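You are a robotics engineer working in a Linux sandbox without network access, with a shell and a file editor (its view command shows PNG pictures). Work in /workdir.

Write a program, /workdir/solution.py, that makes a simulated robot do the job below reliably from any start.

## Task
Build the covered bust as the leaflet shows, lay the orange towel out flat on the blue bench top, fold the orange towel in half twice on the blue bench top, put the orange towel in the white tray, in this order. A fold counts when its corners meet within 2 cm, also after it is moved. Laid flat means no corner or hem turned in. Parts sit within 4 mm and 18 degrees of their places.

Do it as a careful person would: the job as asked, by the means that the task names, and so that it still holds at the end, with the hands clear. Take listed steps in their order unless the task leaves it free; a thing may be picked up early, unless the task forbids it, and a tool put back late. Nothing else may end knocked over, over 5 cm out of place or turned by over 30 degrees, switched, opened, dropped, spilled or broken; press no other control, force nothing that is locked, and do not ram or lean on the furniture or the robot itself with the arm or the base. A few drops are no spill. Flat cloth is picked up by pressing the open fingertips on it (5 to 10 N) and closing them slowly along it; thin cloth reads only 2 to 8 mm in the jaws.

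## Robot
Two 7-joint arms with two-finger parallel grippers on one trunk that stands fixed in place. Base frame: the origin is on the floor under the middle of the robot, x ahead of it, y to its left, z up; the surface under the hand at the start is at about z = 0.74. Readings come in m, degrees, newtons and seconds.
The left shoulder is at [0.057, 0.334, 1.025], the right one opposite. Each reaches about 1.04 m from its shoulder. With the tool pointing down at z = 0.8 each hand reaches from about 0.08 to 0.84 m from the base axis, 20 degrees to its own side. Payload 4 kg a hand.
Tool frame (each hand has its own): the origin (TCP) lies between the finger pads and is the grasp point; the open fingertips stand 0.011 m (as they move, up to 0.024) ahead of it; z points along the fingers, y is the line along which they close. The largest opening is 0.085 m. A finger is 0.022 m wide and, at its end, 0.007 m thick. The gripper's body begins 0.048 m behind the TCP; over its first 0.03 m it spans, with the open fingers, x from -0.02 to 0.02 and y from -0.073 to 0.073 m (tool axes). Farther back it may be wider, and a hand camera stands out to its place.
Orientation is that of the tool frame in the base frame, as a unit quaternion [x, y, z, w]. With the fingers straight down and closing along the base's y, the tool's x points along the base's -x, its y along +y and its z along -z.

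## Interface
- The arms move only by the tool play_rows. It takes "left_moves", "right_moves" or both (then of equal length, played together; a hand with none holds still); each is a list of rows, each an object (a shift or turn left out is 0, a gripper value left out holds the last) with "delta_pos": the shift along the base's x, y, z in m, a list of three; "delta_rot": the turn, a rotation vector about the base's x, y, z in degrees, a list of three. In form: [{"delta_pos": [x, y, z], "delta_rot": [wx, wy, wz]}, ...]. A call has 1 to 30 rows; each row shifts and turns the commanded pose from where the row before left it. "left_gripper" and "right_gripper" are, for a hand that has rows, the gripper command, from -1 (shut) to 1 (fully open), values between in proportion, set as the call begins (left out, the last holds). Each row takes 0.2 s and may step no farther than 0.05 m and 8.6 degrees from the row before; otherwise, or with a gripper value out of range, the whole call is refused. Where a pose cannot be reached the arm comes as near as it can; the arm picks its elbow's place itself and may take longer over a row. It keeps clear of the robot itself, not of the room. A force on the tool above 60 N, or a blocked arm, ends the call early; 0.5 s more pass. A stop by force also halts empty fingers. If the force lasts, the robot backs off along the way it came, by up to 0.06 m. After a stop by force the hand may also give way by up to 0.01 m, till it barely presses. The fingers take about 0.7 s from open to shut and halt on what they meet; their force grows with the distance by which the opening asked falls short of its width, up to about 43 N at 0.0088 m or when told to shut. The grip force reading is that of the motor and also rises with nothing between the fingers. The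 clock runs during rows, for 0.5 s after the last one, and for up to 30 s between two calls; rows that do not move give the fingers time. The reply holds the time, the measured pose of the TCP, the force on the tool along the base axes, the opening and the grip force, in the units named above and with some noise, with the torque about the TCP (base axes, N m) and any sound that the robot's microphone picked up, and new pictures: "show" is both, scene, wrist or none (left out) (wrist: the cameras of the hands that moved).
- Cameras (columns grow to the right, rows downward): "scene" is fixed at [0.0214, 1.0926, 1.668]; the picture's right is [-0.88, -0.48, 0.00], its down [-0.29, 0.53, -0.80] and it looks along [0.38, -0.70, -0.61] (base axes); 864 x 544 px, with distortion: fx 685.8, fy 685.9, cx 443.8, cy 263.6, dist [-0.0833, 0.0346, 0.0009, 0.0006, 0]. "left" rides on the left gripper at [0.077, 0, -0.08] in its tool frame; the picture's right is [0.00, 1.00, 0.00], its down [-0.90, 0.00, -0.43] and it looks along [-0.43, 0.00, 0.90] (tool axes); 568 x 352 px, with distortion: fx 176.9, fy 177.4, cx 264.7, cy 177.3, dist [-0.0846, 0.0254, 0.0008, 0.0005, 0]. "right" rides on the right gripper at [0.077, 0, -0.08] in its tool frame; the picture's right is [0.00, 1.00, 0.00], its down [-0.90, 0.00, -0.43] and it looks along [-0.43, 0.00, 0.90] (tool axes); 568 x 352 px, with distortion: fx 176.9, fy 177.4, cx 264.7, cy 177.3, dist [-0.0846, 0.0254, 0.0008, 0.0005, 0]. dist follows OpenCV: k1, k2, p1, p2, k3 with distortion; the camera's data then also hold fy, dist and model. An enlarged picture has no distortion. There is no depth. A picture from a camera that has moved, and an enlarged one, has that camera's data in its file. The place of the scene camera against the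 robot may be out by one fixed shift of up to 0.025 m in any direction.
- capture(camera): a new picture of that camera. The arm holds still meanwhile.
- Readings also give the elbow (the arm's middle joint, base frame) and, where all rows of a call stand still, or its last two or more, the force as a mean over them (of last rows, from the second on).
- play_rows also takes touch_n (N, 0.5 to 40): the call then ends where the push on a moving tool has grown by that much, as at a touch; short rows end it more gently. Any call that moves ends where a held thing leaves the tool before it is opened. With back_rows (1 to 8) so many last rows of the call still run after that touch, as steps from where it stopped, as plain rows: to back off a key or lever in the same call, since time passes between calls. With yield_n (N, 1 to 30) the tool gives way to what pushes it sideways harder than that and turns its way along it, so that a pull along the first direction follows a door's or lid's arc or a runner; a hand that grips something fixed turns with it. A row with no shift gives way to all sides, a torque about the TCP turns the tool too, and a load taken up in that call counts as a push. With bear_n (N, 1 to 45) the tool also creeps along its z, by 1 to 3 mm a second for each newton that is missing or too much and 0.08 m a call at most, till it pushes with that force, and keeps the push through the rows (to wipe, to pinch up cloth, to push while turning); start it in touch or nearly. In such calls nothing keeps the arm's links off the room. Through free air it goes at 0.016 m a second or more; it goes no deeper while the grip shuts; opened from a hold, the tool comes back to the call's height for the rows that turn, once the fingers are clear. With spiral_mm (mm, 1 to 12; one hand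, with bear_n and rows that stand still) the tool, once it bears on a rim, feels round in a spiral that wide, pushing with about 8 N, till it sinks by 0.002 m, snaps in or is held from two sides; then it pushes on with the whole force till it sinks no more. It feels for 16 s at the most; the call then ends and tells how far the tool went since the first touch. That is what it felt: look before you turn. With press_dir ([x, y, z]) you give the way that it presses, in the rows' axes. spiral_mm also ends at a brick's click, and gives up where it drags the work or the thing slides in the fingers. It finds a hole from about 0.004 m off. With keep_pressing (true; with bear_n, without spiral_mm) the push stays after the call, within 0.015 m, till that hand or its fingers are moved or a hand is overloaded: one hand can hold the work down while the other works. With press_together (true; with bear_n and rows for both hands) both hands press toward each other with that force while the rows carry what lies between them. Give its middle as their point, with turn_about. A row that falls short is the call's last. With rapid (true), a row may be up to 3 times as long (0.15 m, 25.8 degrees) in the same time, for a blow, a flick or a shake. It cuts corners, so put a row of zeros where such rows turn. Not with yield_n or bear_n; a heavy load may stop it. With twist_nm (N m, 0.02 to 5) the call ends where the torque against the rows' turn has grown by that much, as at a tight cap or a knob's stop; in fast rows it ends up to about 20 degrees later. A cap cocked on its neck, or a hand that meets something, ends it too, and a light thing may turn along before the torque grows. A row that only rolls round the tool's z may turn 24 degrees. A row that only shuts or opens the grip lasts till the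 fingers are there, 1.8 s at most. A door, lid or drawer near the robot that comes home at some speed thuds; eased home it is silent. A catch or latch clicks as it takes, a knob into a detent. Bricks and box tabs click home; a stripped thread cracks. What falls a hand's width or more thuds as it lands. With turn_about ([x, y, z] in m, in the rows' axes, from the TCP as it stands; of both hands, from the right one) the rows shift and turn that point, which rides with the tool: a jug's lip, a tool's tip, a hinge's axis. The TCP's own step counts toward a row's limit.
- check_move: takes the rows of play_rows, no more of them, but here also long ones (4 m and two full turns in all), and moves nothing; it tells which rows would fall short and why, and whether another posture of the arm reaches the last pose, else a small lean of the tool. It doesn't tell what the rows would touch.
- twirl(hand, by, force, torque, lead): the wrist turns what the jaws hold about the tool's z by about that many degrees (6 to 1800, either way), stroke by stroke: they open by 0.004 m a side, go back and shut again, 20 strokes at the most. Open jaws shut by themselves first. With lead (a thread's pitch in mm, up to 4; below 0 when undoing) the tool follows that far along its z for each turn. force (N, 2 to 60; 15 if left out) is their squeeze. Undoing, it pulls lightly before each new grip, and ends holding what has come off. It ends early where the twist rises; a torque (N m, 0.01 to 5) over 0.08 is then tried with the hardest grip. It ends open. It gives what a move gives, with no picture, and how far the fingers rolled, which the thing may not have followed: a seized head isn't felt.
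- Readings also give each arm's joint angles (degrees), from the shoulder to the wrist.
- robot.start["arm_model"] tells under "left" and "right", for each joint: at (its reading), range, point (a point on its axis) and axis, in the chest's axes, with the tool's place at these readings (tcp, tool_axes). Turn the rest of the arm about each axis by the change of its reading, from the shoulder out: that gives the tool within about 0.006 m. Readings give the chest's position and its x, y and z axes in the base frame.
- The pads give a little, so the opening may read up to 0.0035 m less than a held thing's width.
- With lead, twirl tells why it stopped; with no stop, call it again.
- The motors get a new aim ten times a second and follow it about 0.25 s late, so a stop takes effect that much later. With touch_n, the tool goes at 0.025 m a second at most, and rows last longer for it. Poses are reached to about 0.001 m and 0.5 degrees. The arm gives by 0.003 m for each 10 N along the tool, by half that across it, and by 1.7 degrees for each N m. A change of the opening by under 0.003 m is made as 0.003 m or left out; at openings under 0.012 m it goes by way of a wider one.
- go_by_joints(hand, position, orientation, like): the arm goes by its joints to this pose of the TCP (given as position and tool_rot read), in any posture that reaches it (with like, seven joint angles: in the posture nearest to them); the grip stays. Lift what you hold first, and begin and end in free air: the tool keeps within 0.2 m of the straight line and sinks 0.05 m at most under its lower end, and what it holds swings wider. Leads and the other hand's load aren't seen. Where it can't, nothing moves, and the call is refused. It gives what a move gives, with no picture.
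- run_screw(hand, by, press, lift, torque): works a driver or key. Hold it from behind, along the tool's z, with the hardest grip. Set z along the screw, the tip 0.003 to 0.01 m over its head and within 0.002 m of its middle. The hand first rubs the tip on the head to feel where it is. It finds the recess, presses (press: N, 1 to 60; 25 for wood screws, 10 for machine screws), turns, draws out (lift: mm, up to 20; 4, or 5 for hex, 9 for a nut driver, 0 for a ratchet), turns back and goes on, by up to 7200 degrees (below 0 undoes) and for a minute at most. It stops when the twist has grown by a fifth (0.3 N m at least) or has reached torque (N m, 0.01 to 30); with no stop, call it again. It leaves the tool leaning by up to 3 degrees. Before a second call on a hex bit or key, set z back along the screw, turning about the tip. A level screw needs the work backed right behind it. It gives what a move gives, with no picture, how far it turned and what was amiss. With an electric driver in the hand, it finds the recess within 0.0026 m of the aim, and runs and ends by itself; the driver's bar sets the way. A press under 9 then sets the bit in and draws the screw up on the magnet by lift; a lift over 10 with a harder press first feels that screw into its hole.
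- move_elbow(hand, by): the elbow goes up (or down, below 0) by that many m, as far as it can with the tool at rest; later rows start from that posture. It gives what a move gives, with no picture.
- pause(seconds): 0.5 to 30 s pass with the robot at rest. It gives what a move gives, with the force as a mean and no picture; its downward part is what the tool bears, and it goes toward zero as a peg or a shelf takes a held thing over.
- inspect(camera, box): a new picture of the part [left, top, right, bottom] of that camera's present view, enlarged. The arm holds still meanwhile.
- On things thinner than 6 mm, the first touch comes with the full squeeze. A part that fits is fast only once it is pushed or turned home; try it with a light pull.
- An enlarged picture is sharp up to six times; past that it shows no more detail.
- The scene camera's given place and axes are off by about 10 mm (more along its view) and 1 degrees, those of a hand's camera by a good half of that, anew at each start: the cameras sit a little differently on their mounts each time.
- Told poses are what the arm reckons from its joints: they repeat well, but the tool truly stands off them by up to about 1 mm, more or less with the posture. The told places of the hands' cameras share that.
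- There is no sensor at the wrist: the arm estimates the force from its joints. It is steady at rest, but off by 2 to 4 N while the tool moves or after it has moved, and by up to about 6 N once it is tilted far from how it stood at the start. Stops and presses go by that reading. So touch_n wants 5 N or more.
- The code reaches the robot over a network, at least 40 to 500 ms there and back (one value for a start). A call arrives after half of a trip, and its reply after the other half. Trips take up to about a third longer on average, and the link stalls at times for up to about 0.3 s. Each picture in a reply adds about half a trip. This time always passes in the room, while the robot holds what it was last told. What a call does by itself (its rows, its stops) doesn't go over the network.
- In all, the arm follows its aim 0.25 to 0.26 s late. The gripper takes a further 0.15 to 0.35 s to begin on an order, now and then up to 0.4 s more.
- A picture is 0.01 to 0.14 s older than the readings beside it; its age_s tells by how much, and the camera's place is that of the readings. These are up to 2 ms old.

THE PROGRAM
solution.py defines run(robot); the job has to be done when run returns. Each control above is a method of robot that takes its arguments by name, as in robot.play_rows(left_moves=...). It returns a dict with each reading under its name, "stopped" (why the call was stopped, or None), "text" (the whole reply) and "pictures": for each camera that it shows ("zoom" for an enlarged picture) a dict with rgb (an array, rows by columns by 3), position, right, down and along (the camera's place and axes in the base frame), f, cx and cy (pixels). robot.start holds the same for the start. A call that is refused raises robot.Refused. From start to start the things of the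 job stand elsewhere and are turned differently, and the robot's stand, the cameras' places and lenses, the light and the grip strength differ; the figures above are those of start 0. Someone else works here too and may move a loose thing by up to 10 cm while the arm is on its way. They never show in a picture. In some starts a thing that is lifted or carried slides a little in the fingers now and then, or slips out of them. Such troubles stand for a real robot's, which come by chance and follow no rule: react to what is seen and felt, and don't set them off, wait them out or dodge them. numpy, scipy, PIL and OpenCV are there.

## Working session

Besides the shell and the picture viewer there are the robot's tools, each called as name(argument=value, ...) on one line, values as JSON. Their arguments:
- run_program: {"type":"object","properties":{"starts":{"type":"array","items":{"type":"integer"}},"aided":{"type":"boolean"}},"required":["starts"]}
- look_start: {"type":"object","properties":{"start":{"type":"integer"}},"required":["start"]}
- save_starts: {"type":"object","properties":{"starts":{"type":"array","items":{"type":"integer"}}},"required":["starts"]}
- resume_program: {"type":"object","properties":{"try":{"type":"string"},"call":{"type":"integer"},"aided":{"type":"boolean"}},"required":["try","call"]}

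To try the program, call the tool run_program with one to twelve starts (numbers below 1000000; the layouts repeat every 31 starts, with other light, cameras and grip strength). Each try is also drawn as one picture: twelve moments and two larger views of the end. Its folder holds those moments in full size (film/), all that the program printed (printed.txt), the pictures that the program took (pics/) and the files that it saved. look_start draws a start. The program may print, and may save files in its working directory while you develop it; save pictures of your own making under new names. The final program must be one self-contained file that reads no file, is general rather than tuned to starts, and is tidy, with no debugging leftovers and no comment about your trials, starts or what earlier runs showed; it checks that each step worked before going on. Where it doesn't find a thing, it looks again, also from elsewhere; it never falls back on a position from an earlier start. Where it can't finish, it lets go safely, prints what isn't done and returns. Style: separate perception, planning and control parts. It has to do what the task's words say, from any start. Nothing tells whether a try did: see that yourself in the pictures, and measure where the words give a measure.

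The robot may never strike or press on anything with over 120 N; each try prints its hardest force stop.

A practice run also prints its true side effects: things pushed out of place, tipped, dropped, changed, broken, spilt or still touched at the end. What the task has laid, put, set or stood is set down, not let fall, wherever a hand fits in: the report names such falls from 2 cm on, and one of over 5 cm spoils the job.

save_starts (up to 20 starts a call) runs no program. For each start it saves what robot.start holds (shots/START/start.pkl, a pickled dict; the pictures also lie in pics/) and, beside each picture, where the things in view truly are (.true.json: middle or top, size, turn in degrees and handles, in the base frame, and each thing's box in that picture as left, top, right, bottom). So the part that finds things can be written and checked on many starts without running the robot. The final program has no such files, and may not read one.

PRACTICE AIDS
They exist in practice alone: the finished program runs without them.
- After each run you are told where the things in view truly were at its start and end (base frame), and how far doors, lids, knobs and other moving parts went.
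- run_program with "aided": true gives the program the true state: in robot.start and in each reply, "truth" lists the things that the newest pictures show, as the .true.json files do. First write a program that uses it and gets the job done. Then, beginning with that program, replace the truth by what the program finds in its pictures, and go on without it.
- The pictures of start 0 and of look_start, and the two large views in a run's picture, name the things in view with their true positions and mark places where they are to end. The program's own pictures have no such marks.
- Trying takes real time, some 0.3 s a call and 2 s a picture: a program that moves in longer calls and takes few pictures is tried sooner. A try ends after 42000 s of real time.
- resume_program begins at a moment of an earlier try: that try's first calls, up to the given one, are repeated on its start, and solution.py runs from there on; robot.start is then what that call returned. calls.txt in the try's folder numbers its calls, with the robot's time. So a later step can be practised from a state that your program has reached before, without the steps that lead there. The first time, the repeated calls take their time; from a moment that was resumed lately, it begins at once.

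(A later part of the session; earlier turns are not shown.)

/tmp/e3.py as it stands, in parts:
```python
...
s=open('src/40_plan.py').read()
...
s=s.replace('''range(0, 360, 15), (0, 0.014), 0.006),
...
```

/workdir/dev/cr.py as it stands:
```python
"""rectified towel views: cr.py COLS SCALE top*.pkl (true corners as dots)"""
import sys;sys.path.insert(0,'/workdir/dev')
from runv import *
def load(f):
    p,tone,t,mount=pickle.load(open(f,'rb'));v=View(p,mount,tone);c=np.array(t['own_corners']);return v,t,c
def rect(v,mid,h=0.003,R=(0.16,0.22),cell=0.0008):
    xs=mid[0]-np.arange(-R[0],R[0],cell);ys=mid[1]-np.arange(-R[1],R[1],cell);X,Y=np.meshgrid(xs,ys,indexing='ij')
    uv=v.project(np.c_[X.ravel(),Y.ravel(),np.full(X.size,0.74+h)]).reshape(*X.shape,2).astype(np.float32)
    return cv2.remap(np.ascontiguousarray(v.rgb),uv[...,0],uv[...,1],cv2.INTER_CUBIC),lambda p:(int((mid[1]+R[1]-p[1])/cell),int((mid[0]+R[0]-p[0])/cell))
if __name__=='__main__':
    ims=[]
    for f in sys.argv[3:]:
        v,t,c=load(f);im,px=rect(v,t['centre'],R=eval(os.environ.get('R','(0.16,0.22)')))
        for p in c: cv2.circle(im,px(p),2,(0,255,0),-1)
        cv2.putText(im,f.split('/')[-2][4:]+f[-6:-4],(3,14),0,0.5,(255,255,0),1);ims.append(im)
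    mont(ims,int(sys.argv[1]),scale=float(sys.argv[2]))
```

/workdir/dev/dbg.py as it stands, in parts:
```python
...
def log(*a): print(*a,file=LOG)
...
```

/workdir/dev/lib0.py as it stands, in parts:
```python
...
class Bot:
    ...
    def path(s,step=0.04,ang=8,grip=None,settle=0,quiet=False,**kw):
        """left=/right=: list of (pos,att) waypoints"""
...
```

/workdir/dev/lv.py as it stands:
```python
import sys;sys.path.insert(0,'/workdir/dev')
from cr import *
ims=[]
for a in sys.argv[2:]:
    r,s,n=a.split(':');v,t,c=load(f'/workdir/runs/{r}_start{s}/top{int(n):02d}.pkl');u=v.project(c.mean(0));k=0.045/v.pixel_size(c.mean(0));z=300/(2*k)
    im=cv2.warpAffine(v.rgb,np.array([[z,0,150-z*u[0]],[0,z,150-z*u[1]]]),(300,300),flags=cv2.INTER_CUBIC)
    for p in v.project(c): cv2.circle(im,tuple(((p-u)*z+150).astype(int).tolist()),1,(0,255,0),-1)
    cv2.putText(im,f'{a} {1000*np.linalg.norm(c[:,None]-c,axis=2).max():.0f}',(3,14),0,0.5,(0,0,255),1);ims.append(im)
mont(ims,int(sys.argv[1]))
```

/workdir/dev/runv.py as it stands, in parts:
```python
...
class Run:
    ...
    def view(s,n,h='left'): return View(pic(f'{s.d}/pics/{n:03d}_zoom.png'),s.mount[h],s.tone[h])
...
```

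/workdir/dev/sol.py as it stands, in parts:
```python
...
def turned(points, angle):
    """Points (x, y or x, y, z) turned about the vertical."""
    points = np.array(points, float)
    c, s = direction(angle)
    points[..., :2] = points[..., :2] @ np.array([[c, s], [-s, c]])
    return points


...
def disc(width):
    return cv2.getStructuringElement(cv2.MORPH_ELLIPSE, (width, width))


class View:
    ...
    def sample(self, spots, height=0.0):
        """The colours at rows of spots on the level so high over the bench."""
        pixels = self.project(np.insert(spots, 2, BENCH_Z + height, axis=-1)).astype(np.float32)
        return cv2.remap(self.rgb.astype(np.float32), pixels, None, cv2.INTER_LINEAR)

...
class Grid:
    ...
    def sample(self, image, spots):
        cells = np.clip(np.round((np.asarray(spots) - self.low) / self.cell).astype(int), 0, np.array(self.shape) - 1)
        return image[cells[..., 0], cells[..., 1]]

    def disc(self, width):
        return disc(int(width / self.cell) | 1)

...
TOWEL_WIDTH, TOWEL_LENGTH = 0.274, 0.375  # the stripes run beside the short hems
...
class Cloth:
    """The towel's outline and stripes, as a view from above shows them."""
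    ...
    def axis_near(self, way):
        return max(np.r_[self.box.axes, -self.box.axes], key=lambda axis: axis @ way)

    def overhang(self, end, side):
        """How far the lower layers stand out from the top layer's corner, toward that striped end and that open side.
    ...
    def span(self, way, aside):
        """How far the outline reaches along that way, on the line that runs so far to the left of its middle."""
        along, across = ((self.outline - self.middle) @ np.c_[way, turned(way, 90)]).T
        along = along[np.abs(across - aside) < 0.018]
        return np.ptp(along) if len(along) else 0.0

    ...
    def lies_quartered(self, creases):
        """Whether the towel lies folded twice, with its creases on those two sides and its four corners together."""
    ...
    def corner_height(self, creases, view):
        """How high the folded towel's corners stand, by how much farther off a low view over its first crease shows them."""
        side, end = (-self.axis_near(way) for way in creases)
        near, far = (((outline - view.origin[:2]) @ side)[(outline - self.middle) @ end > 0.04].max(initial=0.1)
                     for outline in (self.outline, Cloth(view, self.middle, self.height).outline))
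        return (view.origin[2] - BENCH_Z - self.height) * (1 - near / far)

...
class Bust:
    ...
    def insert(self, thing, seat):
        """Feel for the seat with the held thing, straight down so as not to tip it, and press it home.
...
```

```bash
cd /workdir; cat dev/runv.py; cat src/10_camera.py; python3 dev/lv.py 6 117:76:25 117:76:26 117:79:28 117:79:29 117:80:8 117:80:11 117:80:12 108:31:22 108:33:17 108:58:15 106:5:11 108:60:8 117:75:10 117:77:10 117:81:35 117:83:13 117:85:25 117:78:10
```

```text
import sys,json,glob,os,pickle;sys.path[:0]=['/workdir/dev','/workdir/tools']
import sol
sol.debug=lambda *a,**k:None
from sol import *
from mont import mont
from PIL import Image
def pic(f):
    j=json.load(open(f[:-4]+'.json'));j['rgb']=np.array(Image.open(f).convert('RGB'))
    for k in('position','right','down','along'): j[k]=np.array(j[k])
    return j
class Run:
    def __init__(s,d):
        s.d=d='/workdir/runs/'+d;s.files=sorted(glob.glob(d+'/pics/*_zoom.png'))
        c=d+'/cal.pkl'
        if not os.path.exists(c):
            P=[pic(f) for f in s.files[:48]];S={h:[P[8*i+4*k:8*i+4*k+4] for i in range(6)] for k,h in enumerate(SIDE)}
            pickle.dump(({h:fit_mount(S[h]) for h in SIDE},{h:find_bench_tone(sum(S[h],[])) for h in SIDE}),open(c,'wb'))
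        s.mount,s.tone=pickle.load(open(c,'rb'))
    def view(s,n,h='left'): return View(pic(f'{s.d}/pics/{n:03d}_zoom.png'),s.mount[h],s.tone[h])
    def survey(s): return [View(pic(f),s.mount[h],s.tone[h]) for i,f in enumerate(s.files[:48]) for h in [list(SIDE)[i//4%2]]]

# ======================================================================================
# Perception: cameras
# ======================================================================================

CAMERA_PLACE = np.array([0.077, 0.0, -0.08])
CAMERA_AXES = np.array([[0.0, -0.903, -0.43], [1.0, 0.0, 0.0], [0.0, -0.43, 0.903]])

# Tests on redness, yellowness and lightness against the bench top.
MATERIALS = {
    "bench": lambda red, yellow, light: (yellow < 0.06) & (red < 0.06),
    "clear": lambda red, yellow, light: (yellow < 0.17) & (red < 0.08),
    "tint": lambda red, yellow, light: (yellow - red > 0.055) & (red < 0.07) & (yellow < 0.22),
    "stone": lambda red, yellow, light: ((yellow - red > 0.105) & (yellow > 0.17) & (red > 0.05) & (red < 0.3)
                                         & (light > -1.0)),
    "black": lambda red, yellow, light: (red > 0.08) & (red < 0.3) & (yellow - red < 0.14) & (light < 0.1),
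    "white": lambda red, yellow, light: (red > 0.08) & (red < 0.3) & (yellow - red < 0.14) & (light > 0.4),
    "wood": lambda red, yellow, light: (red > 0.3) & (yellow < 1.16) & (yellow - red < 0.28),
    "brass": lambda red, yellow, light: (yellow > 0.7) & (red < 0.6 * yellow),
    "orange": lambda red, yellow, light: (red > 0.6) & (yellow > 0.8),
    "cloth": lambda red, yellow, light: (red > 0.43) & (yellow > 0.42),
    "stripe": lambda red, yellow, light: (red <= 0.43) & (yellow > 0.2) & (light > 0.1),
}


def disc(width):
    return cv2.getStructuringElement(cv2.MORPH_ELLIPSE, (width, width))


class View:
    """An enlarged picture of a hand camera, corrected for the camera's seat on its mount and its colour cast."""

    def __init__(self, picture, mount, bench_tone=0.0):
        self.picture, self.bench_tone = picture, bench_tone
        self.rgb = np.ascontiguousarray(picture["rgb"], np.uint8)
        self.f = picture["f"]
        self.middle = np.array([picture["cx"], picture["cy"]])
        told = np.stack([picture["right"], picture["down"], picture["along"]], axis=1)
        self.origin = np.asarray(picture["position"]) + told @ mount[:3]
        self.axes = told @ Rotation.from_rotvec(mount[3:]).as_matrix()

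    @cached_property
    def tone(self):
        """Logarithms of red over green, green over blue and brightness, each less the bench's."""
        red, green, blue = np.log(cv2.GaussianBlur(self.rgb.astype(np.float32), (0, 0), 1.2) + 3).transpose(2, 0, 1)
        return np.dstack([red - green, green - blue, green]) - np.float32(self.bench_tone)

    def shows(self, material, least=5):
        """Mask of the patches of that material that are at least so many pixels wide."""
        mask = MATERIALS[material](*self.tone.transpose(2, 0, 1)).astype(np.uint8)
        return cv2.morphologyEx(mask, cv2.MORPH_OPEN, disc(least))

    def project(self, points):
        local = (np.asarray(points) - self.origin) @ self.axes
        return local[..., :2] / np.maximum(local[..., 2:], 1e-3) * self.f + self.middle

    def rays(self, pixels):
        flat = (np.asarray(pixels) - self.middle) / self.f
        rays = np.concatenate([flat, np.ones_like(flat[..., :1])], axis=-1) @ self.axes.T
        return rays / np.linalg.norm(rays, axis=-1, keepdims=True)

    def sample(self, spots, height=0.0):
        """The colours at rows of spots on the level so high over the bench."""
        pixels = self.project(np.insert(spots, 2, BENCH_Z + height, axis=-1)).astype(np.float32)
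        return cv2.remap(self.rgb.astype(np.float32), pixels, None, cv2.INTER_LINEAR)

    def pixel_size(self, point):
        return (point - self.origin) @ self.axes[:, 2] / self.f

    def on_level(self, pixels, height=0.0):
        """Where the pixels' rays meet the level so high over the bench."""
        rays = self.rays(pixels)
        return self.origin[:2] + rays[..., :2] * (BENCH_Z + height - self.origin[2]) / rays[..., 2:]


def find_bench_tone(pictures):
    """The commonest tone among the bluer pixels, which is that of the bench top."""
    tones = np.concatenate([View(picture, np.zeros(6)).tone[::6, ::6].reshape(-1, 3) for picture in pictures])
    blueness = -tones[:, :2].sum(axis=1)
    return np.median(tones[blueness > np.percentile(blueness, 85) - 0.08], axis=0)


def find_specks(rgb):
    """Pixels of the small light marks on a plain surface."""
    plain = cv2.medianBlur(rgb, 21).astype(np.float32)
    window = np.ones((15, 15), np.uint8)
    spread = (cv2.dilate(plain, window) - cv2.erode(plain, window)) / (plain + 15)
    even = spread.max(axis=2) < 0.16
    if not even.any():
        return np.zeros((0, 2))
    lift = (cv2.GaussianBlur(rgb[..., 0].astype(np.float32), (0, 0), 1.0) - plain[..., 0]) / (plain[..., 0] + 15)
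    limit = max(0.09, 7 * np.median(np.abs(lift[even])))
    count, labels, stats, _ = cv2.connectedComponentsWithStats((lift > limit).astype(np.uint8))
    specks = []
    for label in range(1, count):
        left, top, width, height, area = stats[label]
        if not 3 <= area <= 200 or max(width, height) > 20:
            continue
        v, u = np.nonzero(labels[top:top + height, left:left + width] == label)
        v, u = v + top, u + left
        if even[v, u].all() and min(u.min(), v.min()) > 0 and u.max() < rgb.shape[1] - 1 and v.max() < rgb.shape[0] - 1:
            weight = np.maximum(lift[v, u] - 0.4 * lift[v, u].max(), 0)
            specks.append([u @ weight / weight.sum(), v @ weight / weight.sum()])
    return np.reshape(specks, (-1, 2))


def fit_mount(stations):
    """The camera's shift and turn on its mount that make the bench's specks agree from all stations.

    A station is a list of pictures from one pose. Where too few specks agree, the camera is taken to sit as told.
    """
    seen = [[(picture, find_specks(np.ascontiguousarray(picture["rgb"], np.uint8))) for picture in pictures]
            for pictures in stations]
    seen = [station for station in seen if sum(len(specks) for _, specks in station) >= 5]
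    couples = [(i, j) for i in range(len(seen)) for j in range(i)]

    def places(mount):
        return [np.concatenate([View(picture, mount).on_level(specks) for picture, specks in station])
                for station in seen]

    def misfit(mount):
        spots = places(mount)
        gaps = np.concatenate([(spots[i][a] - spots[j][b]).ravel() for i, j, a, b in matches])
        return np.r_[gaps / 0.0005, mount[:3] / 0.005, mount[3:] / 0.01]

    mount, matches = np.zeros(6), []
    spots = places(mount)
    for i, j in couples:
        shifts = spots[i][:, None] - spots[j][None]
        a, b = np.nonzero(np.linalg.norm(shifts, axis=2) < 0.035)
        if len(a):
            agree = np.linalg.norm(shifts[a, b][:, None] - shifts[a, b][None], axis=2) < 0.003
            best = agree[agree.sum(axis=1).argmax()]
            if best.sum() >= 7:
                matches.append((i, j, a[best], b[best]))
    if len(matches) < 3:
        return np.zeros(6)
    for gate in (0.004, 0.003, 0.002):
        mount = least_squares(misfit, mount, loss="cauchy", x_scale=0.001).x
        spots, matches = places(mount), []
        for i, j in couples:
            gaps, nearest = cKDTree(spots[j]).query(spots[i])
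            matches.append((i, j, np.nonzero(gaps < gate)[0], nearest[gaps < gate]))
    if sum(len(match[2]) for match in matches) < 40:
        return np.zeros(6)
    return least_squares(misfit, mount, loss="soft_l1", x_scale=0.001).x
```

View /workdir/view/a.png

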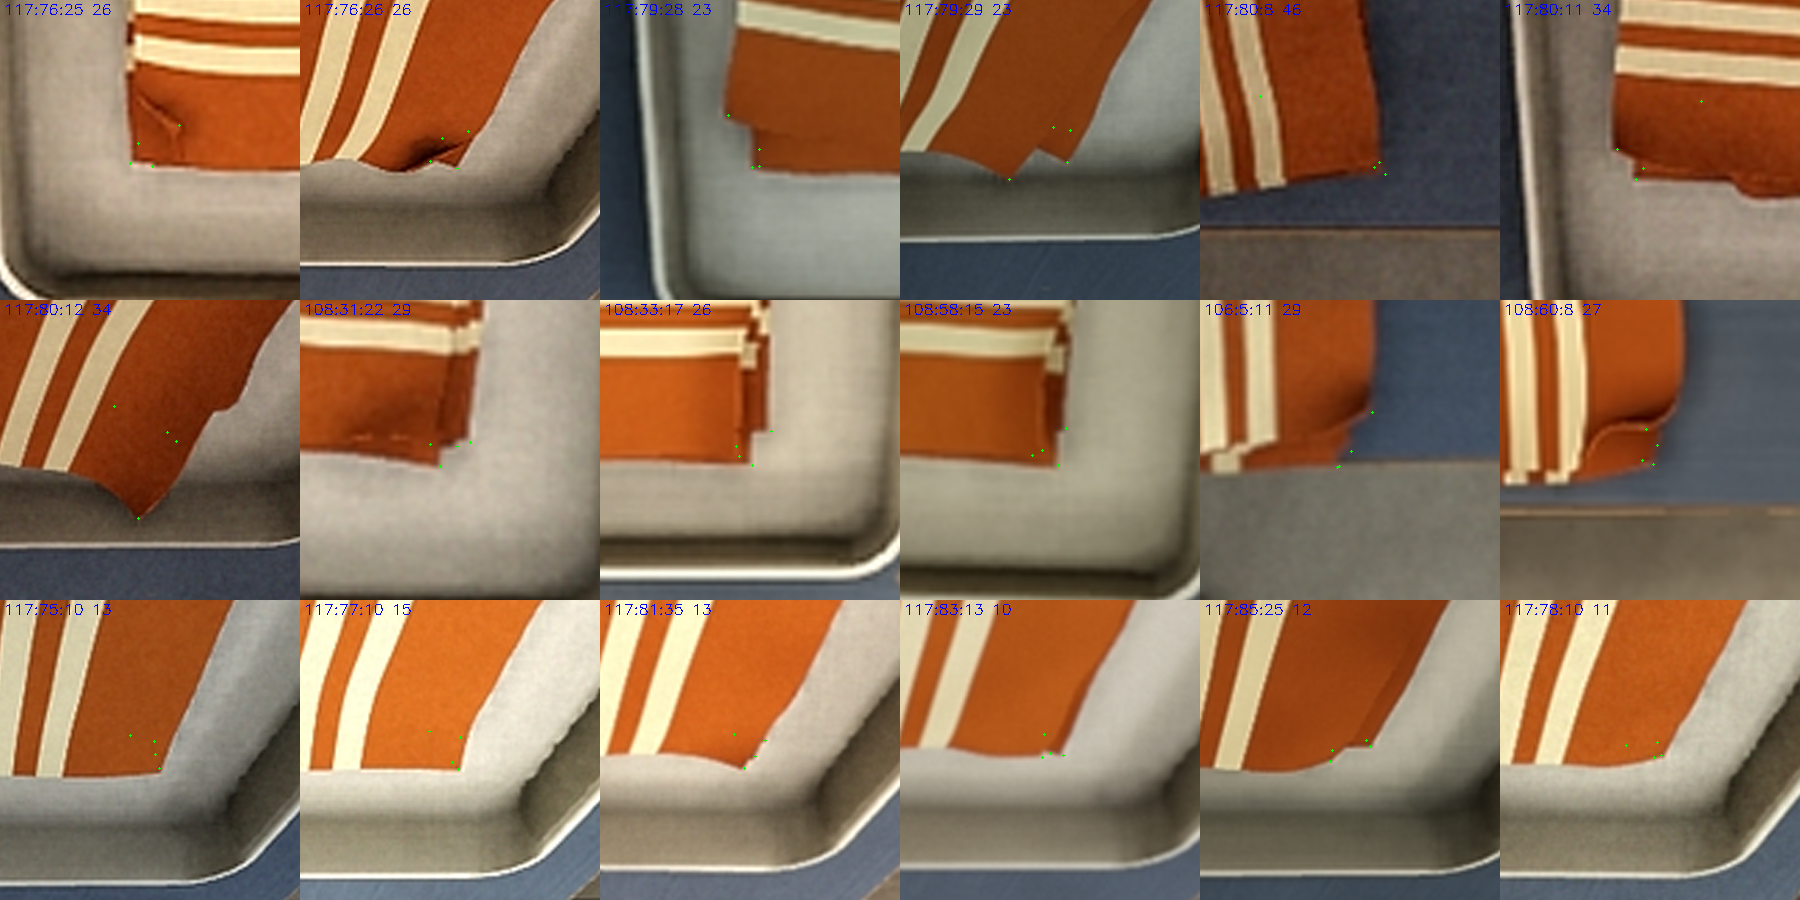

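```bash
cd /workdir; cat tools/packets.py; cat src/50_control.py | sed -n 1,183p
```

```text
import sys;sys.path.insert(0,'/workdir/dev')
from cr import *
import re,glob
for r in sys.argv[1:]:
 for d in sorted(glob.glob(f'/workdir/runs/{r}_start*')):
    tag=None
    for l in open(d+'/log.txt'):
        if 'FOLD 2' in l: tag='F2'
        if ' STOW' in l: tag='ST'
        if (m:=re.search(r'VIEW(\d+)',l)) and tag:
            n=int(m[1]);v,t,c=load(f'{d}/top{n:02d}.pkl');s=Cloth(v,np.array(t['centre']),0.007+0.004*(tag=='ST'));I=lambda x:np.round(1000*np.array(x)).astype(int)
            cr=np.eye(2) if tag=='F2' else np.array([[0,-1.],[1,0]]);side,end=(-s.axis_near(w) for w in cr);te=np.sign(turned(side,90)@end)
            print(r,d.split('start')[1],n,tag,'ok' if s.lies_quartered(cr) else '--','true',I(np.linalg.norm(c[:,None]-c,axis=2).max()),'len',I([s.span(end,a)-TOWEL_LENGTH/2 for a in(-0.04,0.04)]),'w',I([s.span(side,0.065*te)-TOWEL_WIDTH/2,s.span(side,-0.06*te)-TOWEL_WIDTH/2]),'oh',I(s.overhang(end,side)));tag=None

# ======================================================================================
# Control
# ======================================================================================

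FULL_OPENING = 0.085
HOME = {hand: (np.array([0.38, side * 0.33, 1.09]), np.array([side * 90.0, 0, 0])) for hand, side in SIDE.items()}
DOWN = [0, 0, -1]
EASY_POSTURE = [0, 10, 0, 95, 0, 75, 75]


def gripper_command(opening):
    return float(np.clip(2 * opening / FULL_OPENING - 1, -1, 1))


class Arms:
    """Moves the two hands along waypoints (position, attitude) and keeps their latest readings."""

    def __init__(self, robot):
        self.robot = robot
        self.reading = robot.start
        self.lens = {hand: robot.start["pictures"][hand] for hand in SIDE}
        self.mount = {hand: np.zeros(6) for hand in SIDE}
        self.bench_tone = {hand: np.zeros(3) for hand in SIDE}
        self.yaw = {hand: heading(self.position(hand) - SHOULDER[hand])
                    + side * (165 - self.reading[hand + "_joint angles"][6]) for hand, side in SIDE.items()}

    def position(self, hand):
        return np.array(self.reading[hand + "_position"])

    def rotation(self, hand):
        return Rotation.from_quat(self.reading[hand + "_tool_rot"])

    def attitude(self, hand):
        return tool_attitude(self.rotation(hand), self.yaw[hand])

    def waypoint(self, hand):
        return self.position(hand), self.attitude(hand)

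    def width(self, hand):
        return self.reading[hand + "_width"]

    def force(self, hand):
        return np.array(self.reading[hand + "_force"])

    def _rows(self, paths, step, turn):
        """Rows that take the hands through their waypoints together, and where they end."""
        now = {hand: self.waypoint(hand) for hand in paths}
        rows = {hand: [] for hand in paths}
        for waypoints in zip(*paths.values()):
            goal = {hand: (now[hand][0] if position is None else np.array(position, float),
                           now[hand][1] if attitude is None else np.r_[attitude, 0.0, 0.0][:3])
                    for hand, (position, attitude) in zip(paths, waypoints)}
            count = max(1, *(int(np.ceil(max(np.linalg.norm(goal[hand][0] - now[hand][0]) / step,
                                             np.linalg.norm(goal[hand][1] - now[hand][1]) / turn)))
                             for hand in paths))
            for hand in paths:
                attitudes = np.linspace(now[hand][1], goal[hand][1], count + 1)
                for before, after in zip(attitudes, attitudes[1:]):
                    change = tool_rotation(after) * tool_rotation(before).inv()
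                    rows[hand].append({"delta_pos": ((goal[hand][0] - now[hand][0]) / count).tolist(),
                                       "delta_rot": change.as_rotvec(degrees=True).tolist()})
            now = goal
        return rows, now

    def follow(self, paths, step=0.045, turn=8.0, opening=None, rest=0, **options):
        """Play paths {hand: waypoints}; None in a waypoint keeps that part. True if all got to their ends."""
        rows, ends = self._rows(paths, step, turn)
        for hand in paths:
            rows[hand] += [{"delta_pos": [0, 0, 0]}] * rest
            if opening is not None:
                options[hand + "_gripper"] = gripper_command(opening)
        chunk = 20 if any(abs(ends[hand][1][0] - self.yaw[hand]) > 150 for hand in paths) else 30
        for first in range(0, len(rows[hand]), chunk):
            moves = {hand + "_moves": rows[hand][first:first + chunk] for hand in paths}
            self.reading = self.robot.play_rows(**moves, **options)
            for hand in paths:
                self.yaw[hand] = self.attitude(hand)[0]
            if self.reading["stopped"]:
                return False
            if "out of reach" in self.reading["text"]:
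                break
        return all(np.linalg.norm(self.position(hand) - position) < 0.012
                   and np.linalg.norm(self.attitude(hand) - attitude) < 5 for hand, (position, attitude) in ends.items())

    def go(self, hand, position=None, attitude=None, **options):
        return self.follow({hand: [(position, attitude)]}, **options)

    def shift(self, hand, by, **options):
        return self.go(hand, self.position(hand) + by, **options)

    def grip(self, hands, opening, rest=1, **options):
        """Set the opening with the hands at rest."""
        for hand in hands:
            options[hand + "_moves"] = [{"delta_pos": [0, 0, 0]}] * rest
            options[hand + "_gripper"] = gripper_command(opening)
        self.reading = self.robot.play_rows(**options)

    def pinch(self, pinches, press):
        """Press the open fingertips down and gather the cloth for the pinches {hand: pinch}, which are of one kind."""
        opening, steps = next(iter(pinches.values())).opening, 4
        self.grip(pinches, opening, rest=5, bear_n=press, press_dir=DOWN)
        for step in range(1, steps + 1):
            orders = {hand + "_gripper": gripper_command(opening * (1 - step / steps)) for hand in pinches}
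            for hand, pinch in pinches.items():
                orders[hand + "_moves"] = [{"delta_pos": [*(pinch.inward * opening / 2 / steps).tolist(), 0]}, {"delta_pos": [0, 0, 0]}]
            self.reading = self.robot.play_rows(**orders, bear_n=press, press_dir=DOWN)

    def unpinch(self, hands, opening):
        """Open the fingers with a light press, which spreads again what they had gathered."""
        for share in np.linspace(0, 1, 4):
            self.grip(hands, share * opening, rest=2 + (share == 0), bear_n=4, press_dir=DOWN)
        self.follow({hand: [raised(self.waypoint(hand), 0.07)] for hand in hands}, step=0.015)

    def drag(self, slides, opening, press):
        """Press the fingertips on the cloth, slide it by {hand: (shift, turn)}, and rise."""
        self.grip(slides, opening, rest=4, bear_n=press, press_dir=DOWN)
        rows = int(np.clip(max(max(abs(turn) / 4, np.linalg.norm(shift) / 0.01) for shift, turn in slides.values()), 10, 30))
        orders = {hand + "_moves": [{"delta_pos": [*(shift / rows).tolist(), 0], "delta_rot": [0, 0, turn / rows]}] * rows
                  for hand, (shift, turn) in slides.items()}
        self.reading = self.robot.play_rows(**orders, bear_n=press, press_dir=DOWN)
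        self.follow({hand: [raised(self.waypoint(hand), 0.05)] for hand in slides}, step=0.02)

    def tension(self):
        """Twice the pull of what the hands hold between them."""
        return (self.force("right") - self.force("left")) @ unit(self.position("left") - self.position("right"))

    def can_follow(self, paths):
        rows, _ = self._rows(paths, 0.2, 40)
        try:
            text = self.robot.check_move(**{hand + "_moves": rows[hand] for hand in paths})["text"]
        except self.robot.Refused:
            return False
        return "short" not in text

    def set_down(self):
        """Lower whatever the hands hold until it bears on something, and open them."""
        hands = [hand for hand in SIDE if self.width(hand) > 0.0008 and self.reading[hand + "_finger_force"] > 10]
        if hands:
            self.follow({hand: [(at_height(self.position(hand), 0.03), None)] for hand in hands}, step=0.005, touch_n=7)
            self.grip(hands, FULL_OPENING, rest=4)

    def make_way(self, paths):
        """Take the hand that has no path up and aside, well away from the other one's."""
        for hand in SIDE.keys() - paths.keys():
            side, (home, attitude) = SIDE[hand], HOME[hand]
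            beyond = max(0, *(side * (position - home)[1] + 0.22 for path in paths.values() for position, _ in path))
            self.follow({hand: [raised(self.waypoint(hand), 0.06 * (self.position(hand)[2] < home[2] - 0.05)),
                                (home + min(beyond, 0.22) * np.array([-0.5, side, 0]), attitude)]})

    def go_home(self):
        """Raise both hands and draw them in, and undo any awkward posture of the arms."""
        self.follow({hand: [(np.r_[self.position(hand)[:2], max(self.position(hand)[2], 1.0)], None),
                            (HOME[hand][0], [self.yaw[hand]])] for hand in SIDE})
        for hand, (position, attitude) in HOME.items():
            try:
                self.reading = self.robot.go_by_joints(hand=hand, position=position.tolist(), like=EASY_POSTURE,
                                                       orientation=tool_rotation(attitude).as_quat().tolist())
                self.yaw[hand] = attitude[0]
            except self.robot.Refused:
                self.go(hand, position, attitude)

    def look(self, hand, target, radius):
        """An enlarged view of the hand's camera that takes in that radius round the target."""
        lens, rotation = self.lens[hand], self.rotation(hand)
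        local = (rotation.inv().apply(target - self.position(hand)) - CAMERA_PLACE) @ CAMERA_AXES
        flat = local[:2] / local[2]
        flat *= 1 + lens["dist"][0] * (flat @ flat) + lens["dist"][1] * (flat @ flat) ** 2
        size = np.array(lens["rgb"].shape[1::-1])
        half = np.clip(radius * lens["f"] / local[2], size[1] / 12, size[1] / 2)
        middle = np.clip(flat * lens["f"] + [lens["cx"], lens["cy"]], half, size - half)
        return self._enlarge(hand, np.r_[middle - half, middle + half])

    def look_around(self, hand):
        """Four overlapping views that take in what the hand's camera sees clear of the fingers."""
        return [self._enlarge(hand, np.array([left, top, left + 216, top + 134]))
                for top in (0, 100) for left in (70, 244)]

    def _enlarge(self, hand, box):
        reply = self.robot.inspect(camera=hand, box=np.round(box).astype(int).tolist())
        return View(reply["pictures"]["zoom"], self.mount[hand], self.bench_tone[hand])
```

```bash
cd /workdir; cat > tools/pkdata.py <<'E'
"""collect packet views -> dev/pkdata.pkl : list of (run,start,n,tag,file,lowfile)"""
import sys,re,glob,pickle
out=[]
for d in sorted(glob.glob('/workdir/runs/1[0-9][0-9]_start*')):
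    r=d.split('/')[-1][:3]
    if int(r)<int(sys.argv[1]): continue
    try: L=open(d+'/log.txt').read().split('\n')
    except: continue
    tag=None
    for i,l in enumerate(L):
        if 'FOLD 2' in l: tag='F2'
        if ' STOW' in l: tag='ST'
        if (m:=re.search(r'VIEW(\d+)',l)) and tag:
            n=int(m[1]);low=None
            for k in range(i+1,min(i+5,len(L))):
                if 'corner height' in L[k]: low=f'{d}/top{n+1:02d}.pkl'
            out.append((r,d.split('start')[1],n,tag,f'{d}/top{n:02d}.pkl',low));tag=None
pickle.dump(out,open('/workdir/dev/pkdata.pkl','wb'));print(len(out),sum(o[5] is not None for o in out))
E
python3 tools/pkdata.py 102
cat > dev/pf.py <<'E'
import sys;sys.path.insert(0,'/workdir/dev')
from cr import *
D=pickle.load(open('/workdir/dev/pkdata.pkl','rb'));I=lambda x:np.round(1000*np.array(x)).astype(int)
def shade(s,view,end,side):
    axes=np.array([s.axis_near(end),s.axis_near(side)]);o=(s.outline-s.middle)@axes.T
    top=o[(o>o.max(0)-0.07).all(1)].max(0)
    sp=s.middle+(top-np.dstack(np.meshgrid(np.arange(-0.005,0.06,0.001),np.arange(-0.005,0.06,0.001))))@axes
    rgb=view.sample(sp,s.height);r,g,b=np.log(rgb+3).transpose(2,0,1)
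    org=((r-g-view.bench_tone[0])>0.6).astype(np.uint8);org=cv2.erode(org,disc(5),borderValue=1)
    lum=cv2.GaussianBlur(r,(0,0),1.0);m=np.median(lum[org>0]);near=org[:38,:38]>0
    return m-np.percentile(lum[:38,:38][near],1), np.linalg.norm(o-top,axis=1).min()
rows=[]
for r,st,n,tag,f,low in D:
    v,t,c=load(f);s=Cloth(v,np.array(t['centre']),0.007+0.004*(tag=='ST'))
    cr=np.eye(2) if tag=='F2' else np.array([[0,-1.],[1,0]])
    if tag=='ST' and int(r)<109: cr=np.array([[0,1.],[1,0]])
    if not s.lies_quartered(cr): continue
    side,end=(-s.axis_near(w) for w in cr);te=np.sign(turned(side,90)@end)
    sh,notch=shade(s,v,end,side)
    h=s.corner_height(cr,load(low)[0]) if low else np.nan
    rows.append((I(np.linalg.norm(c[:,None]-c,axis=2).max()),f"{r}:{st}:{n} {tag} len {I([s.span(end,a)-TOWEL_LENGTH/2 for a in(-0.04,0.04)])} w {I([s.span(side,0.065*te)-TOWEL_WIDTH/2,s.span(side,-0.06*te)-TOWEL_WIDTH/2])} oh {I(s.overhang(end,side))} shade {sh:.2f} notch {1000*notch:.0f} h {1000*h:.0f} zmax {1000*(c[:,2].max()-.74):.0f}"))
for a,b in sorted(rows): print(a,b)
E
time python3 dev/pf.py
```

```text
81 16
5 114:63:6 F2 len [2 1] w [3 5] oh [-1  2] shade 0.02 notch 5 h nan zmax 5
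5 114:67:6 F2 len [3 2] w [2 7] oh [-1  4] shade 0.07 notch 5 h nan zmax 4
6 114:70:9 F2 len [2 2] w [2 6] oh [0 4] shade 0.08 notch 6 h nan zmax 4
6 117:80:20 ST len [ 1 -2] w [2 1] oh [0 2] shade 0.06 notch 4 h -2 zmax 10
7 114:38:7 F2 len [-1 -1] w [3 7] oh [-1  7] shade 0.15 notch 8 h nan zmax 5
7 117:78:6 F2 len [2 1] w [3 6] oh [-1  2] shade 0.04 notch 7 h nan zmax 7
9 114:62:8 F2 len [3 1] w [2 6] oh [-1  6] shade 0.12 notch 6 h nan zmax 5
10 106:2:12 F2 len [1 0] w [4 7] oh [-1 10] shade 0.29 notch 7 h nan zmax 11
10 106:3:12 F2 len [0 0] w [1 7] oh [-2  9] shade 0.12 notch 6 h nan zmax 8
10 108:58:12 F2 len [0 0] w [4 7] oh [0 0] shade 0.11 notch 3 h nan zmax 7
10 114:62:29 ST len [3 0] w [2 1] oh [2 2] shade 0.08 notch 5 h 2 zmax 14
10 114:71:16 F2 len [2 2] w [2 8] oh [-1  7] shade 0.14 notch 6 h nan zmax 6
10 117:83:12 ST len [0 0] w [1 0] oh [3 4] shade 0.18 notch 4 h 1 zmax 14
11 106:0:15 F2 len [1 3] w [0 7] oh [-2  7] shade 0.07 notch 8 h nan zmax 4
11 114:63:9 ST len [ 4 -1] w [0 2] oh [1 3] shade 0.04 notch 4 h -1 zmax 11
11 114:65:8 F2 len [4 3] w [2 8] oh [-1  4] shade 0.12 notch 3 h nan zmax 10
11 114:67:9 ST len [1 0] w [1 2] oh [-1  2] shade 0.03 notch 4 h -2 zmax 8
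11 114:70:12 ST len [1 1] w [0 2] oh [-1  1] shade 0.03 notch 4 h -0 zmax 8
11 117:78:9 ST len [ 2 -1] w [1 1] oh [0 0] shade 0.09 notch 3 h 1 zmax 11
12 117:75:6 F2 len [3 0] w [1 6] oh [-1  5] shade 0.16 notch 4 h nan zmax 10
12 117:85:24 ST len [-1 -1] w [5 2] oh [8 3] shade 0.11 notch 6 h 1 zmax 9
13 106:27:14 F2 len [0 0] w [2 4] oh [ 1 -1] shade 0.31 notch 4 h nan zmax 6
13 108:31:19 F2 len [2 3] w [3 6] oh [-3  5] shade 0.34 notch 10 h nan zmax 13
13 117:75:9 ST len [3 0] w [6 2] oh [-1  2] shade 0.06 notch 2 h 4 zmax 14
13 117:77:6 F2 len [2 1] w [2 5] oh [-1  1] shade 0.10 notch 3 h nan zmax 11
13 117:80:17 F2 len [0 0] w [5 6] oh [2 3] shade 0.23 notch 7 h nan zmax 4
13 117:81:34 ST len [2 0] w [1 1] oh [1 1] shade 0.20 notch 4 h 3 zmax 18
13 117:83:9 F2 len [0 1] w [1 6] oh [1 5] shade 0.12 notch 6 h nan zmax 12
14 102:1:4 F2 len [0 0] w [5 7] oh [ 0 10] shade 0.15 notch 4 h nan zmax 7
14 108:44:23 F2 len [2 4] w [9 6] oh [-1  6] shade 0.13 notch 6 h nan zmax 9
14 114:64:6 F2 len [1 2] w [2 6] oh [-3  6] shade 0.06 notch 6 h nan zmax 6
14 117:74:20 F2 len [ 2 -1] w [3 7] oh [-2  8] shade 0.22 notch 6 h nan zmax 8
14 117:85:21 F2 len [ 0 -2] w [6 7] oh [-2 10] shade 0.16 notch 10 h nan zmax 3
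15 114:64:9 ST len [4 0] w [ 6 -1] oh [11  1] shade 0.10 notch 10 h nan zmax 12
15 114:71:19 ST len [8 2] w [3 1] oh [7 4] shade 0.06 notch 5 h 3 zmax 11
15 117:77:9 ST len [ 2 -1] w [2 2] oh [-1  1] shade 0.04 notch 3 h 4 zmax 17
16 107:1:4 ST len [2 3] w [0 1] oh [1 0] shade 0.15 notch 3 h nan zmax 19
16 114:38:10 ST len [ 1 -4] w [6 1] oh [2 9] shade 0.10 notch 5 h -4 zmax 11
16 114:62:26 F2 len [4 2] w [3 8] oh [-1  8] shade 0.20 notch 6 h nan zmax 15
17 108:60:11 ST len [3 3] w [1 2] oh [1 2] shade 0.09 notch 3 h nan zmax 21
17 110:1:4 ST len [5 1] w [8 1] oh [5 0] shade 0.07 notch 8 h nan zmax 9
19 117:79:25 F2 len [0 0] w [4 8] oh [-1 10] shade 0.25 notch 7 h nan zmax 17
19 117:81:31 F2 len [-1  0] w [6 6] oh [0 3] shade 0.15 notch 8 h nan zmax 19
20 117:74:46 F2 len [ 2 -1] w [-1  8] oh [-3  5] shade 0.15 notch 8 h nan zmax 15
21 106:24:19 F2 len [5 5] w [6 6] oh [-2  6] shade 0.21 notch 7 h nan zmax 9
22 108:43:22 F2 len [5 2] w [1 8] oh [-1  5] shade 0.19 notch 8 h nan zmax 14
23 108:58:15 ST len [2 5] w [2 2] oh [3 5] shade 0.56 notch 3 h nan zmax 26
23 117:79:28 ST len [ 3 -1] w [8 0] oh [11  3] shade 0.17 notch 10 h 7 zmax 19
24 108:33:14 F2 len [2 2] w [1 7] oh [0 3] shade 0.56 notch 7 h nan zmax 23
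24 117:74:7 F2 len [2 1] w [-2  7] oh [-3  3] shade 0.12 notch 7 h nan zmax 3
25 117:76:22 F2 len [1 1] w [8 6] oh [2 8] shade 0.35 notch 9 h nan zmax 18
26 108:33:17 ST len [2 4] w [3 1] oh [3 6] shade 0.45 notch 5 h nan zmax 27
26 117:76:25 ST len [2 0] w [3 1] oh [1 4] shade 0.37 notch 3 h 4 zmax 22
27 108:60:8 F2 len [2 3] w [6 6] oh [1 5] shade 0.76 notch 13 h nan zmax 26
29 106:5:11 F2 len [2 2] w [6 7] oh [-2 10] shade 0.62 notch 10 h nan zmax 21
29 108:31:22 ST len [-1  3] w [7 1] oh [3 0] shade 0.36 notch 7 h nan zmax 30
34 117:80:11 ST len [4 2] w [7 2] oh [5 2] shade 0.33 notch 10 h 18 zmax 33
46 117:80:8 F2 len [2 0] w [2 7] oh [1 2] shade 0.23 notch 4 h nan zmax 23
real	0m16.798s
user	0m17.004s
sys	0m0.221s
```

```bash
cd /workdir; python3 tools/brief.py 117 74 79 82 84 76 81 85; cat tools/brief.py
```

```text
s74: 1:32 T 2:44 T 3:69 S 4:69 Lf 5:99/7 F1 6:49/12P38 (2.4) F2 7:26/5S24 Q slide 8:26/5S23 Q slide SLIP 9:26/4S21 Q stow (6.5) 10:27/10S17 T 11:26/5S79 T 12:50/23P36 Lf 13:54 Lf 14:55 L 15:61 miss 16:60 Lf 17:95/15 d2 18:98/8 F1 19:50/11P19 (3.2) F2 20:26/4S14 Q slide SLIP 21:27/5S15 Q slide SLIP 22:26/4S13 Q stow (6.5) 23:27/6S18 T 24:27 T 25:49 giveup T 26:59 Lf 27:98/18 Lf 28:86 d2 29:89/6 d0 30:89/6 Lf 31:99/21 miss 32:93/19 SLIP T! 33:35 miss 34:35 T 35:44 giveup T 36:40 SLIP T! 37:35 T 38:38 T 39:43 Sf 40:82 L 41:90/10 d2 42:97/30 L 43:96/23 SLIP Lf 44:99/9 F1 45:50/18P34 (2.4) F2 46:26/4S20 Q slide SLIP 47:26/6S19 Q slide SLIP 48:24/5S18 Q stow (6.0) 49:27/10S21 T 50:27 T 51:37 Lf 52:40 Lf 53:70 S FAIL
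s79: 1:28 T 2:45 L 3:51 SLIP T! 4:27 Sf 5:51 L 6:75 Lf 7:100/9 F1 8:49/15P12 (2.5) F2 SLIP 9:29/18S37 miss 10:29/20S39 L 11:32/40P23 L 12:33/35P44 L 13:33/33P49 T 14:62 S 15:65cut 16:65 Lf 17:60 SLIP S! giveup short T! 18:20 T 19:27 T 20:50 Lf 21:97/8 F1 miss 22:94/9 d2 23:100/9 F1 24:50/13P20 (3.1) F2 25:26/5S19 Q slide 26:27/5S19 Q slide 27:26/4S19 Q stow (6.5) 28:27/8S23 Q 29:27/10S23 DONE
s82: 1:31 miss 2:30 T 3:41 T 4:51 Lf 5:66 Lf 6:78 Sf 7:95/22 Lf 8:88 d1 9:88 d2 10:88 L 11:86 d1 12:86 d2 13:88 L 14:88 T 15:35 T 16:32 miss 17:32 T 18:49 L 19:99/9 unwork d1 20:98/11 F1 21:50 22:53 SLIP T! 23:52cut 24:52 L 25:45 Lf 26:78 Lf 27:92/13 d1 28:97/12 F1 29:39cut 30:39cut 31:39 T 32:47 T 33:48 giveup T 34:53 Lf 35:52 Lf 36:83 SLIP T! 37:42cut 38:42 giveup T 39:37 miss 40:38 miss 41:37 T 42:34 T 43:48 T 44:41 T 45:42 T 46:55 Lf 47:88 Lf 48:95/8 d1 49:93/22 SLIP Lf 50:98/19 Lf 51:94/8 d1 52:92/10 d2 53:96/9 T 54:51 T 55:46 Lf FAIL
s84: 1:31 T 2:48 T 3:58 miss 4:57 L 5:76 Lf 6:79 Lf 7:90/49 miss 8:87 SLIP T! 9:17 T 10:33 T 11:44 Lf 12:49 T 13:40 miss 14:39 T 15:55 Lf 16:40 S 17:77 miss 18:75 T 19:39 Lf 20:39 T 21:56 T 22:43 miss 23:42 giveup T 24:42 Lf 25:71 T 26:37 Sf 27:24 T 28:42 T 29:59 short hover! 30:59 SLIP giveup T 31:36 T 32:49 Lf 33:88 Lf 34:97/14 d2 35:100/15 d1 36:97/16 Lf 37:98/7 F1 38:49/14P17 (3.5) F2 39:26/4S30 T 40:35 Lf 41:37/78P29 T 42:57 T 43:43 T 44:39 T 45:51 Lf 46:54 Lf 47:82 S 48:76 T 49:40 T 50:39 T 51:35 T FAIL
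s76: 1:28 Lf 2:52 short hover! 3:52 miss 4:48 T 5:73 Lf 6:74 S 7:88 L 8:99/8 F1 9:51/27P40 10:53/19P35 T 11:42/32P42 Lf 12:41 T 13:51 L 14:52/27P47 miss 15:51/32P48 L 16:48 miss 17:47 giveup T 18:46 Lf 19:53 Lf 20:99/6 F1 21:49/15P18 (3.2) F2 22:26/7S25 Q slide SLIP 23:26/6S25 Q slide SLIP 24:26/6S25 Q stow (4.0) 25:27/5S26 Q 26:27/8S26 DONE
s81: 1:32cut 2:32 giveup T 3:61 S 4:98/6 d3 5:99/6 F1 6:50/12P10 (3.1) F2 7:27/10S16 T 8:48/23P15 Lf 9:51/16P13 L 10:51/21P17 L 11:98/7 d0 12:99/8 F1 13:37cut 14:37cut 15:37 miss 16:35 miss 17:37 SLIP T! 18:20 miss 19:19 miss 20:20 T 21:25 T 22:45 miss 23:44 Lf 24:48 giveup T 25:46 T 26:54 Lf 27:94/15 d1 28:97/8 d0 29:99/6 F1 30:49/17P12 (2.9) F2 31:26/5S19 Q slide 32:27/4S20 Q slide SLIP 33:26/4S20 Q stow (6.0) 34:27/5S13 Q 35:27/8S13 DONE
s85: 1:27 miss 2:26 T 3:74 L 4:97/9 F1 5:50/12P21 6:50/7P21 miss 7:50/9P22 L 8:55/12P36 SLIP giveup T 9:41 S 10:38 T 11:42 SLIP T! 12:37 T 13:42 Lf 14:54 Lf 15:77 S 16:86 d3 17:96/16 d1 18:99/7 F1 19:50/16P8 20:50/15P9 (2.4) F2 21:26/8S14 Q slide SLIP 22:26/9S13 Q slide SLIP 23:26/10S14 Q stow (3.8) 24:27/4S12 Q 25:27/13S12 DONE
"""one-line story of the towel part: brief.py RUN starts..."""
import sys,re
for s in sys.argv[2:]:
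    o=[];L=open(f'/workdir/runs/{sys.argv[1]}_start{s}/log.txt').read()
    for l in L.split('BUST DONE')[-1].split('\n'):
        l=l.split('| w')[0]
        if m:=re.search(r'VIEW(\d+).* open ([\d.]+) top \d+( SPREAD \d+| PAIRS \d+)?.*misfit (\w+)',l):
            a=float(m[2]);o.append(f"{m[1]}:{a*100:.0f}"+(f"/{m[4]}" if a>0.88 or m[3] else '')+(m[3][1]+m[3].split()[1] if m[3] else '')+('cut' if 'whole False' in l else ''))
        elif 'trailed' in l: o.append('T'+('' if 'True' in l else '!'))
        elif m:=re.search(r'laid inward \[\s*(\S+)\s+(\S+?)\s*\] outward \((\S+), (\S+)\) (\w+)',l):
            d=float(m[1])*float(m[3])+float(m[2])*float(m[4]);o.append(('L' if m[3]=='1' else 'S')+('f' if d>0 else '')+('' if m[5]=='True' else '!'))
        elif m:=re.search(r'dragged from side (\d)',l): o.append('d'+m[1])
        elif m:=re.search(r'ironed (\d)',l): o.append('i'+m[1])
        elif m:=re.search(r'FOLD (\d)',l): o.append('F'+m[1])
        elif m:=re.search(r'ridge (left )?(again )?([\d.]+)',l): o.append(f'({m[3]})')
        elif m:=re.search(r'by faces ([\d.]+)',l): o.append(f'({m[1]})')
        elif m:=re.search(r'excess (\S+)',l): o.append(f'H{m[1]}')
        elif m:=re.search(r'MOVED #\d+ (\w+ \w+)',l): o.append(f'<{m[1]}>')
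        elif 'pinched' in l and re.search(r'\), (0\.\d|1\.[0-4])\)',l): o.append('miss')
        else:
            for k,v in(('give up','giveup'),('left the tool','SLIP'),('towel moved','moved'),('hover short','hover!'),('not workable','unwork'),('STOW','stow'),('SLIDE','slide'),('SHORT','short'),('QUARTERED','Q'),('DONE','DONE'),('did not','FAIL'),('STOP','STOP')):
                if k in l: o.append(v);break
    print(f's{s}:',' '.join(o))
```

```bash
cd /workdir; for s in 74 79 81 75 83; do ls runs/117_start$s/*faces* | tr '\n' ' '; echo; done; grep -h -A3 ' STOW' runs/117_start{74,79,81,75,83,77,78}/log.txt | grep -E 'under|faces' | cut -c1-150; cat dev/mt.py
```

```text
runs/117_start74/s06_05_faces_right.png runs/117_start74/s09_06_faces_right.png runs/117_start74/s19_11_faces_right.png runs/117_start74/s22_12_faces_right.png runs/117_start74/s45_17_faces_right.png runs/117_start74/s48_18_faces_right.png 
runs/117_start79/s08_05_faces_right.png runs/117_start79/s24_10_faces_right.png runs/117_start79/s27_11_faces_right.png 
runs/117_start81/s06_05_faces_right.png runs/117_start81/s30_14_faces_right.png runs/117_start81/s33_15_faces_right.png 
runs/117_start75/s05_05_faces_right.png runs/117_start75/s08_06_faces_right.png 
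runs/117_start83/s08_05_faces_right.png runs/117_start83/s11_06_faces_right.png 
#283 t517 under [1.4 0.  0.7] | w 85.2 F [-0.8, 2.4, -2.8] j7 91
#287 t522 by faces 6.5 | w 85.2 F [-0.8, 2.4, -2.8] j7 91
#508 t998 under [ 0.1 -0.2  0.4] | w 85.2 F [-1.6, -0.7, -1.6] j7 91
#512 t1003 by faces 6.5 | w 85.2 F [-1.7, -0.7, -1.5] j7 91
#981 t1965 under [0.9 0.1 0.5] | w 85.2 F [-0.7, -0.8, -1.2] j7 91
#985 t1970 by faces 6.0 | w 85.2 F [-0.8, -0.7, -1.2] j7 91
#641 t1226 under [0.5 0.4 0.3] | w 85.3 F [0.5, -0.5, -0.1] j7 90
#645 t1231 by faces 6.5 | w 85.3 F [0.5, -0.4, -0.1] j7 90
#712 t1467 under [ 0.  -0.6  0.5] | w 84.8 F [-1.1, -0.6, 0.4] j7 90
#716 t1472 by faces 6.0 | w 84.8 F [-1.5, -0.3, 0.2] j7 90
#267 t557 under [0.2 0.1 0. ] | w 85.3 F [0.6, -0.8, 0.7] j7 90
#271 t563 by faces 4.8 | w 85.3 F [0.7, -0.7, 0.6] j7 90
#315 t573 under [-0.3 -0.2  0. ] | w 85.3 F [0.8, -0.8, 1.4] j7 90
#319 t578 by faces 4.9 | w 85.3 F [0.9, -0.8, 1.5] j7 90
#304 t549 under [0.1 0.8 0.7] | w 84.8 F [1.7, 1.4, 0.7] j7 91
#308 t554 by faces 4.0 | w 84.8 F [1.7, 1.4, 0.6] j7 91
#274 t532 under [ 0.4 -0.6  0.6] | w 85.1 F [-0.9, 0.8, -0.1] j7 91
#278 t537 by faces 4.2 | w 85.1 F [-0.7, 0.5, 0.0] j7 91
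"""montage: mt.py COLS SIZE files... -> view/a.png"""
import sys,cv2,numpy as np,os
c,z=int(sys.argv[1]),int(sys.argv[2]);I=[]
for f in sys.argv[3:]:
    im=cv2.imread(f);h,w=im.shape[:2];m=min(h,w);im=cv2.resize(im[(h-m)//2:(h+m)//2,(w-m)//2:(w+m)//2],(z,z),interpolation=cv2.INTER_AREA)
    cv2.putText(im,f.split('_start')[-1][:-4],(3,z-6),0,0.42,(255,255,255),1);I.append(im)
I+=[I[0]*0]*(-len(I)%c);cv2.imwrite('/workdir/view/a.png',np.vstack([np.hstack(I[i:i+c]) for i in range(0,len(I),c)]))
```

```bash
cd /workdir; R='(0.13,0.13)' python3 dev/cr.py 6 0.9 runs/117_start74/top{09,10,22,23,48,49}.pkl runs/117_start79/top{27,28}.pkl runs/117_start81/top{33,34}.pkl runs/117_start75/top{08,09}.pkl; cp view/a.png view/b.png; python3 dev/mt.py 6 290 runs/117_start74/s{09_06,22_12,48_18}_faces_right.png runs/117_start79/s27_11_faces_right.png runs/117_start81/s33_15_faces_right.png runs/117_start75/s08_06_faces_right.png; python3 -c "
import cv2,numpy as np
a=cv2.imread('view/a.png');b=cv2.imread('view/b.png');w=max(a.shape[1],b.shape[1])
P=lambda x:np.pad(x,((0,0),(0,w-x.shape[1]),(0,0)))
cv2.imwrite('view/a.png',np.vstack([P(b),P(a)]))"; python3 tools/packets.py 117 | grep ' ST '
```

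```text
117 74 10 ST -- true 17 len [0 1] w [12  1] oh [8 0]
117 74 23 ST -- true 18 len [ 2 -1] w [9 1] oh [9 3]
117 74 49 ST -- true 21 len [1 1] w [10  1] oh [10  2]
117 75 9 ST ok true 13 len [3 0] w [6 2] oh [-1  2]
117 76 25 ST ok true 26 len [2 0] w [3 1] oh [1 4]
117 77 9 ST ok true 15 len [ 2 -1] w [2 2] oh [-1  1]
117 78 9 ST ok true 11 len [ 2 -1] w [1 1] oh [0 0]
117 79 28 ST ok true 23 len [ 3 -1] w [8 0] oh [11  3]
117 80 11 ST ok true 34 len [4 2] w [7 2] oh [5 2]
117 80 20 ST ok true 6 len [ 1 -2] w [2 1] oh [0 2]
117 81 34 ST ok true 13 len [2 0] w [1 1] oh [1 1]
117 83 12 ST ok true 10 len [0 0] w [1 0] oh [3 4]
117 85 24 ST ok true 12 len [-1 -1] w [5 2] oh [8 3]
```

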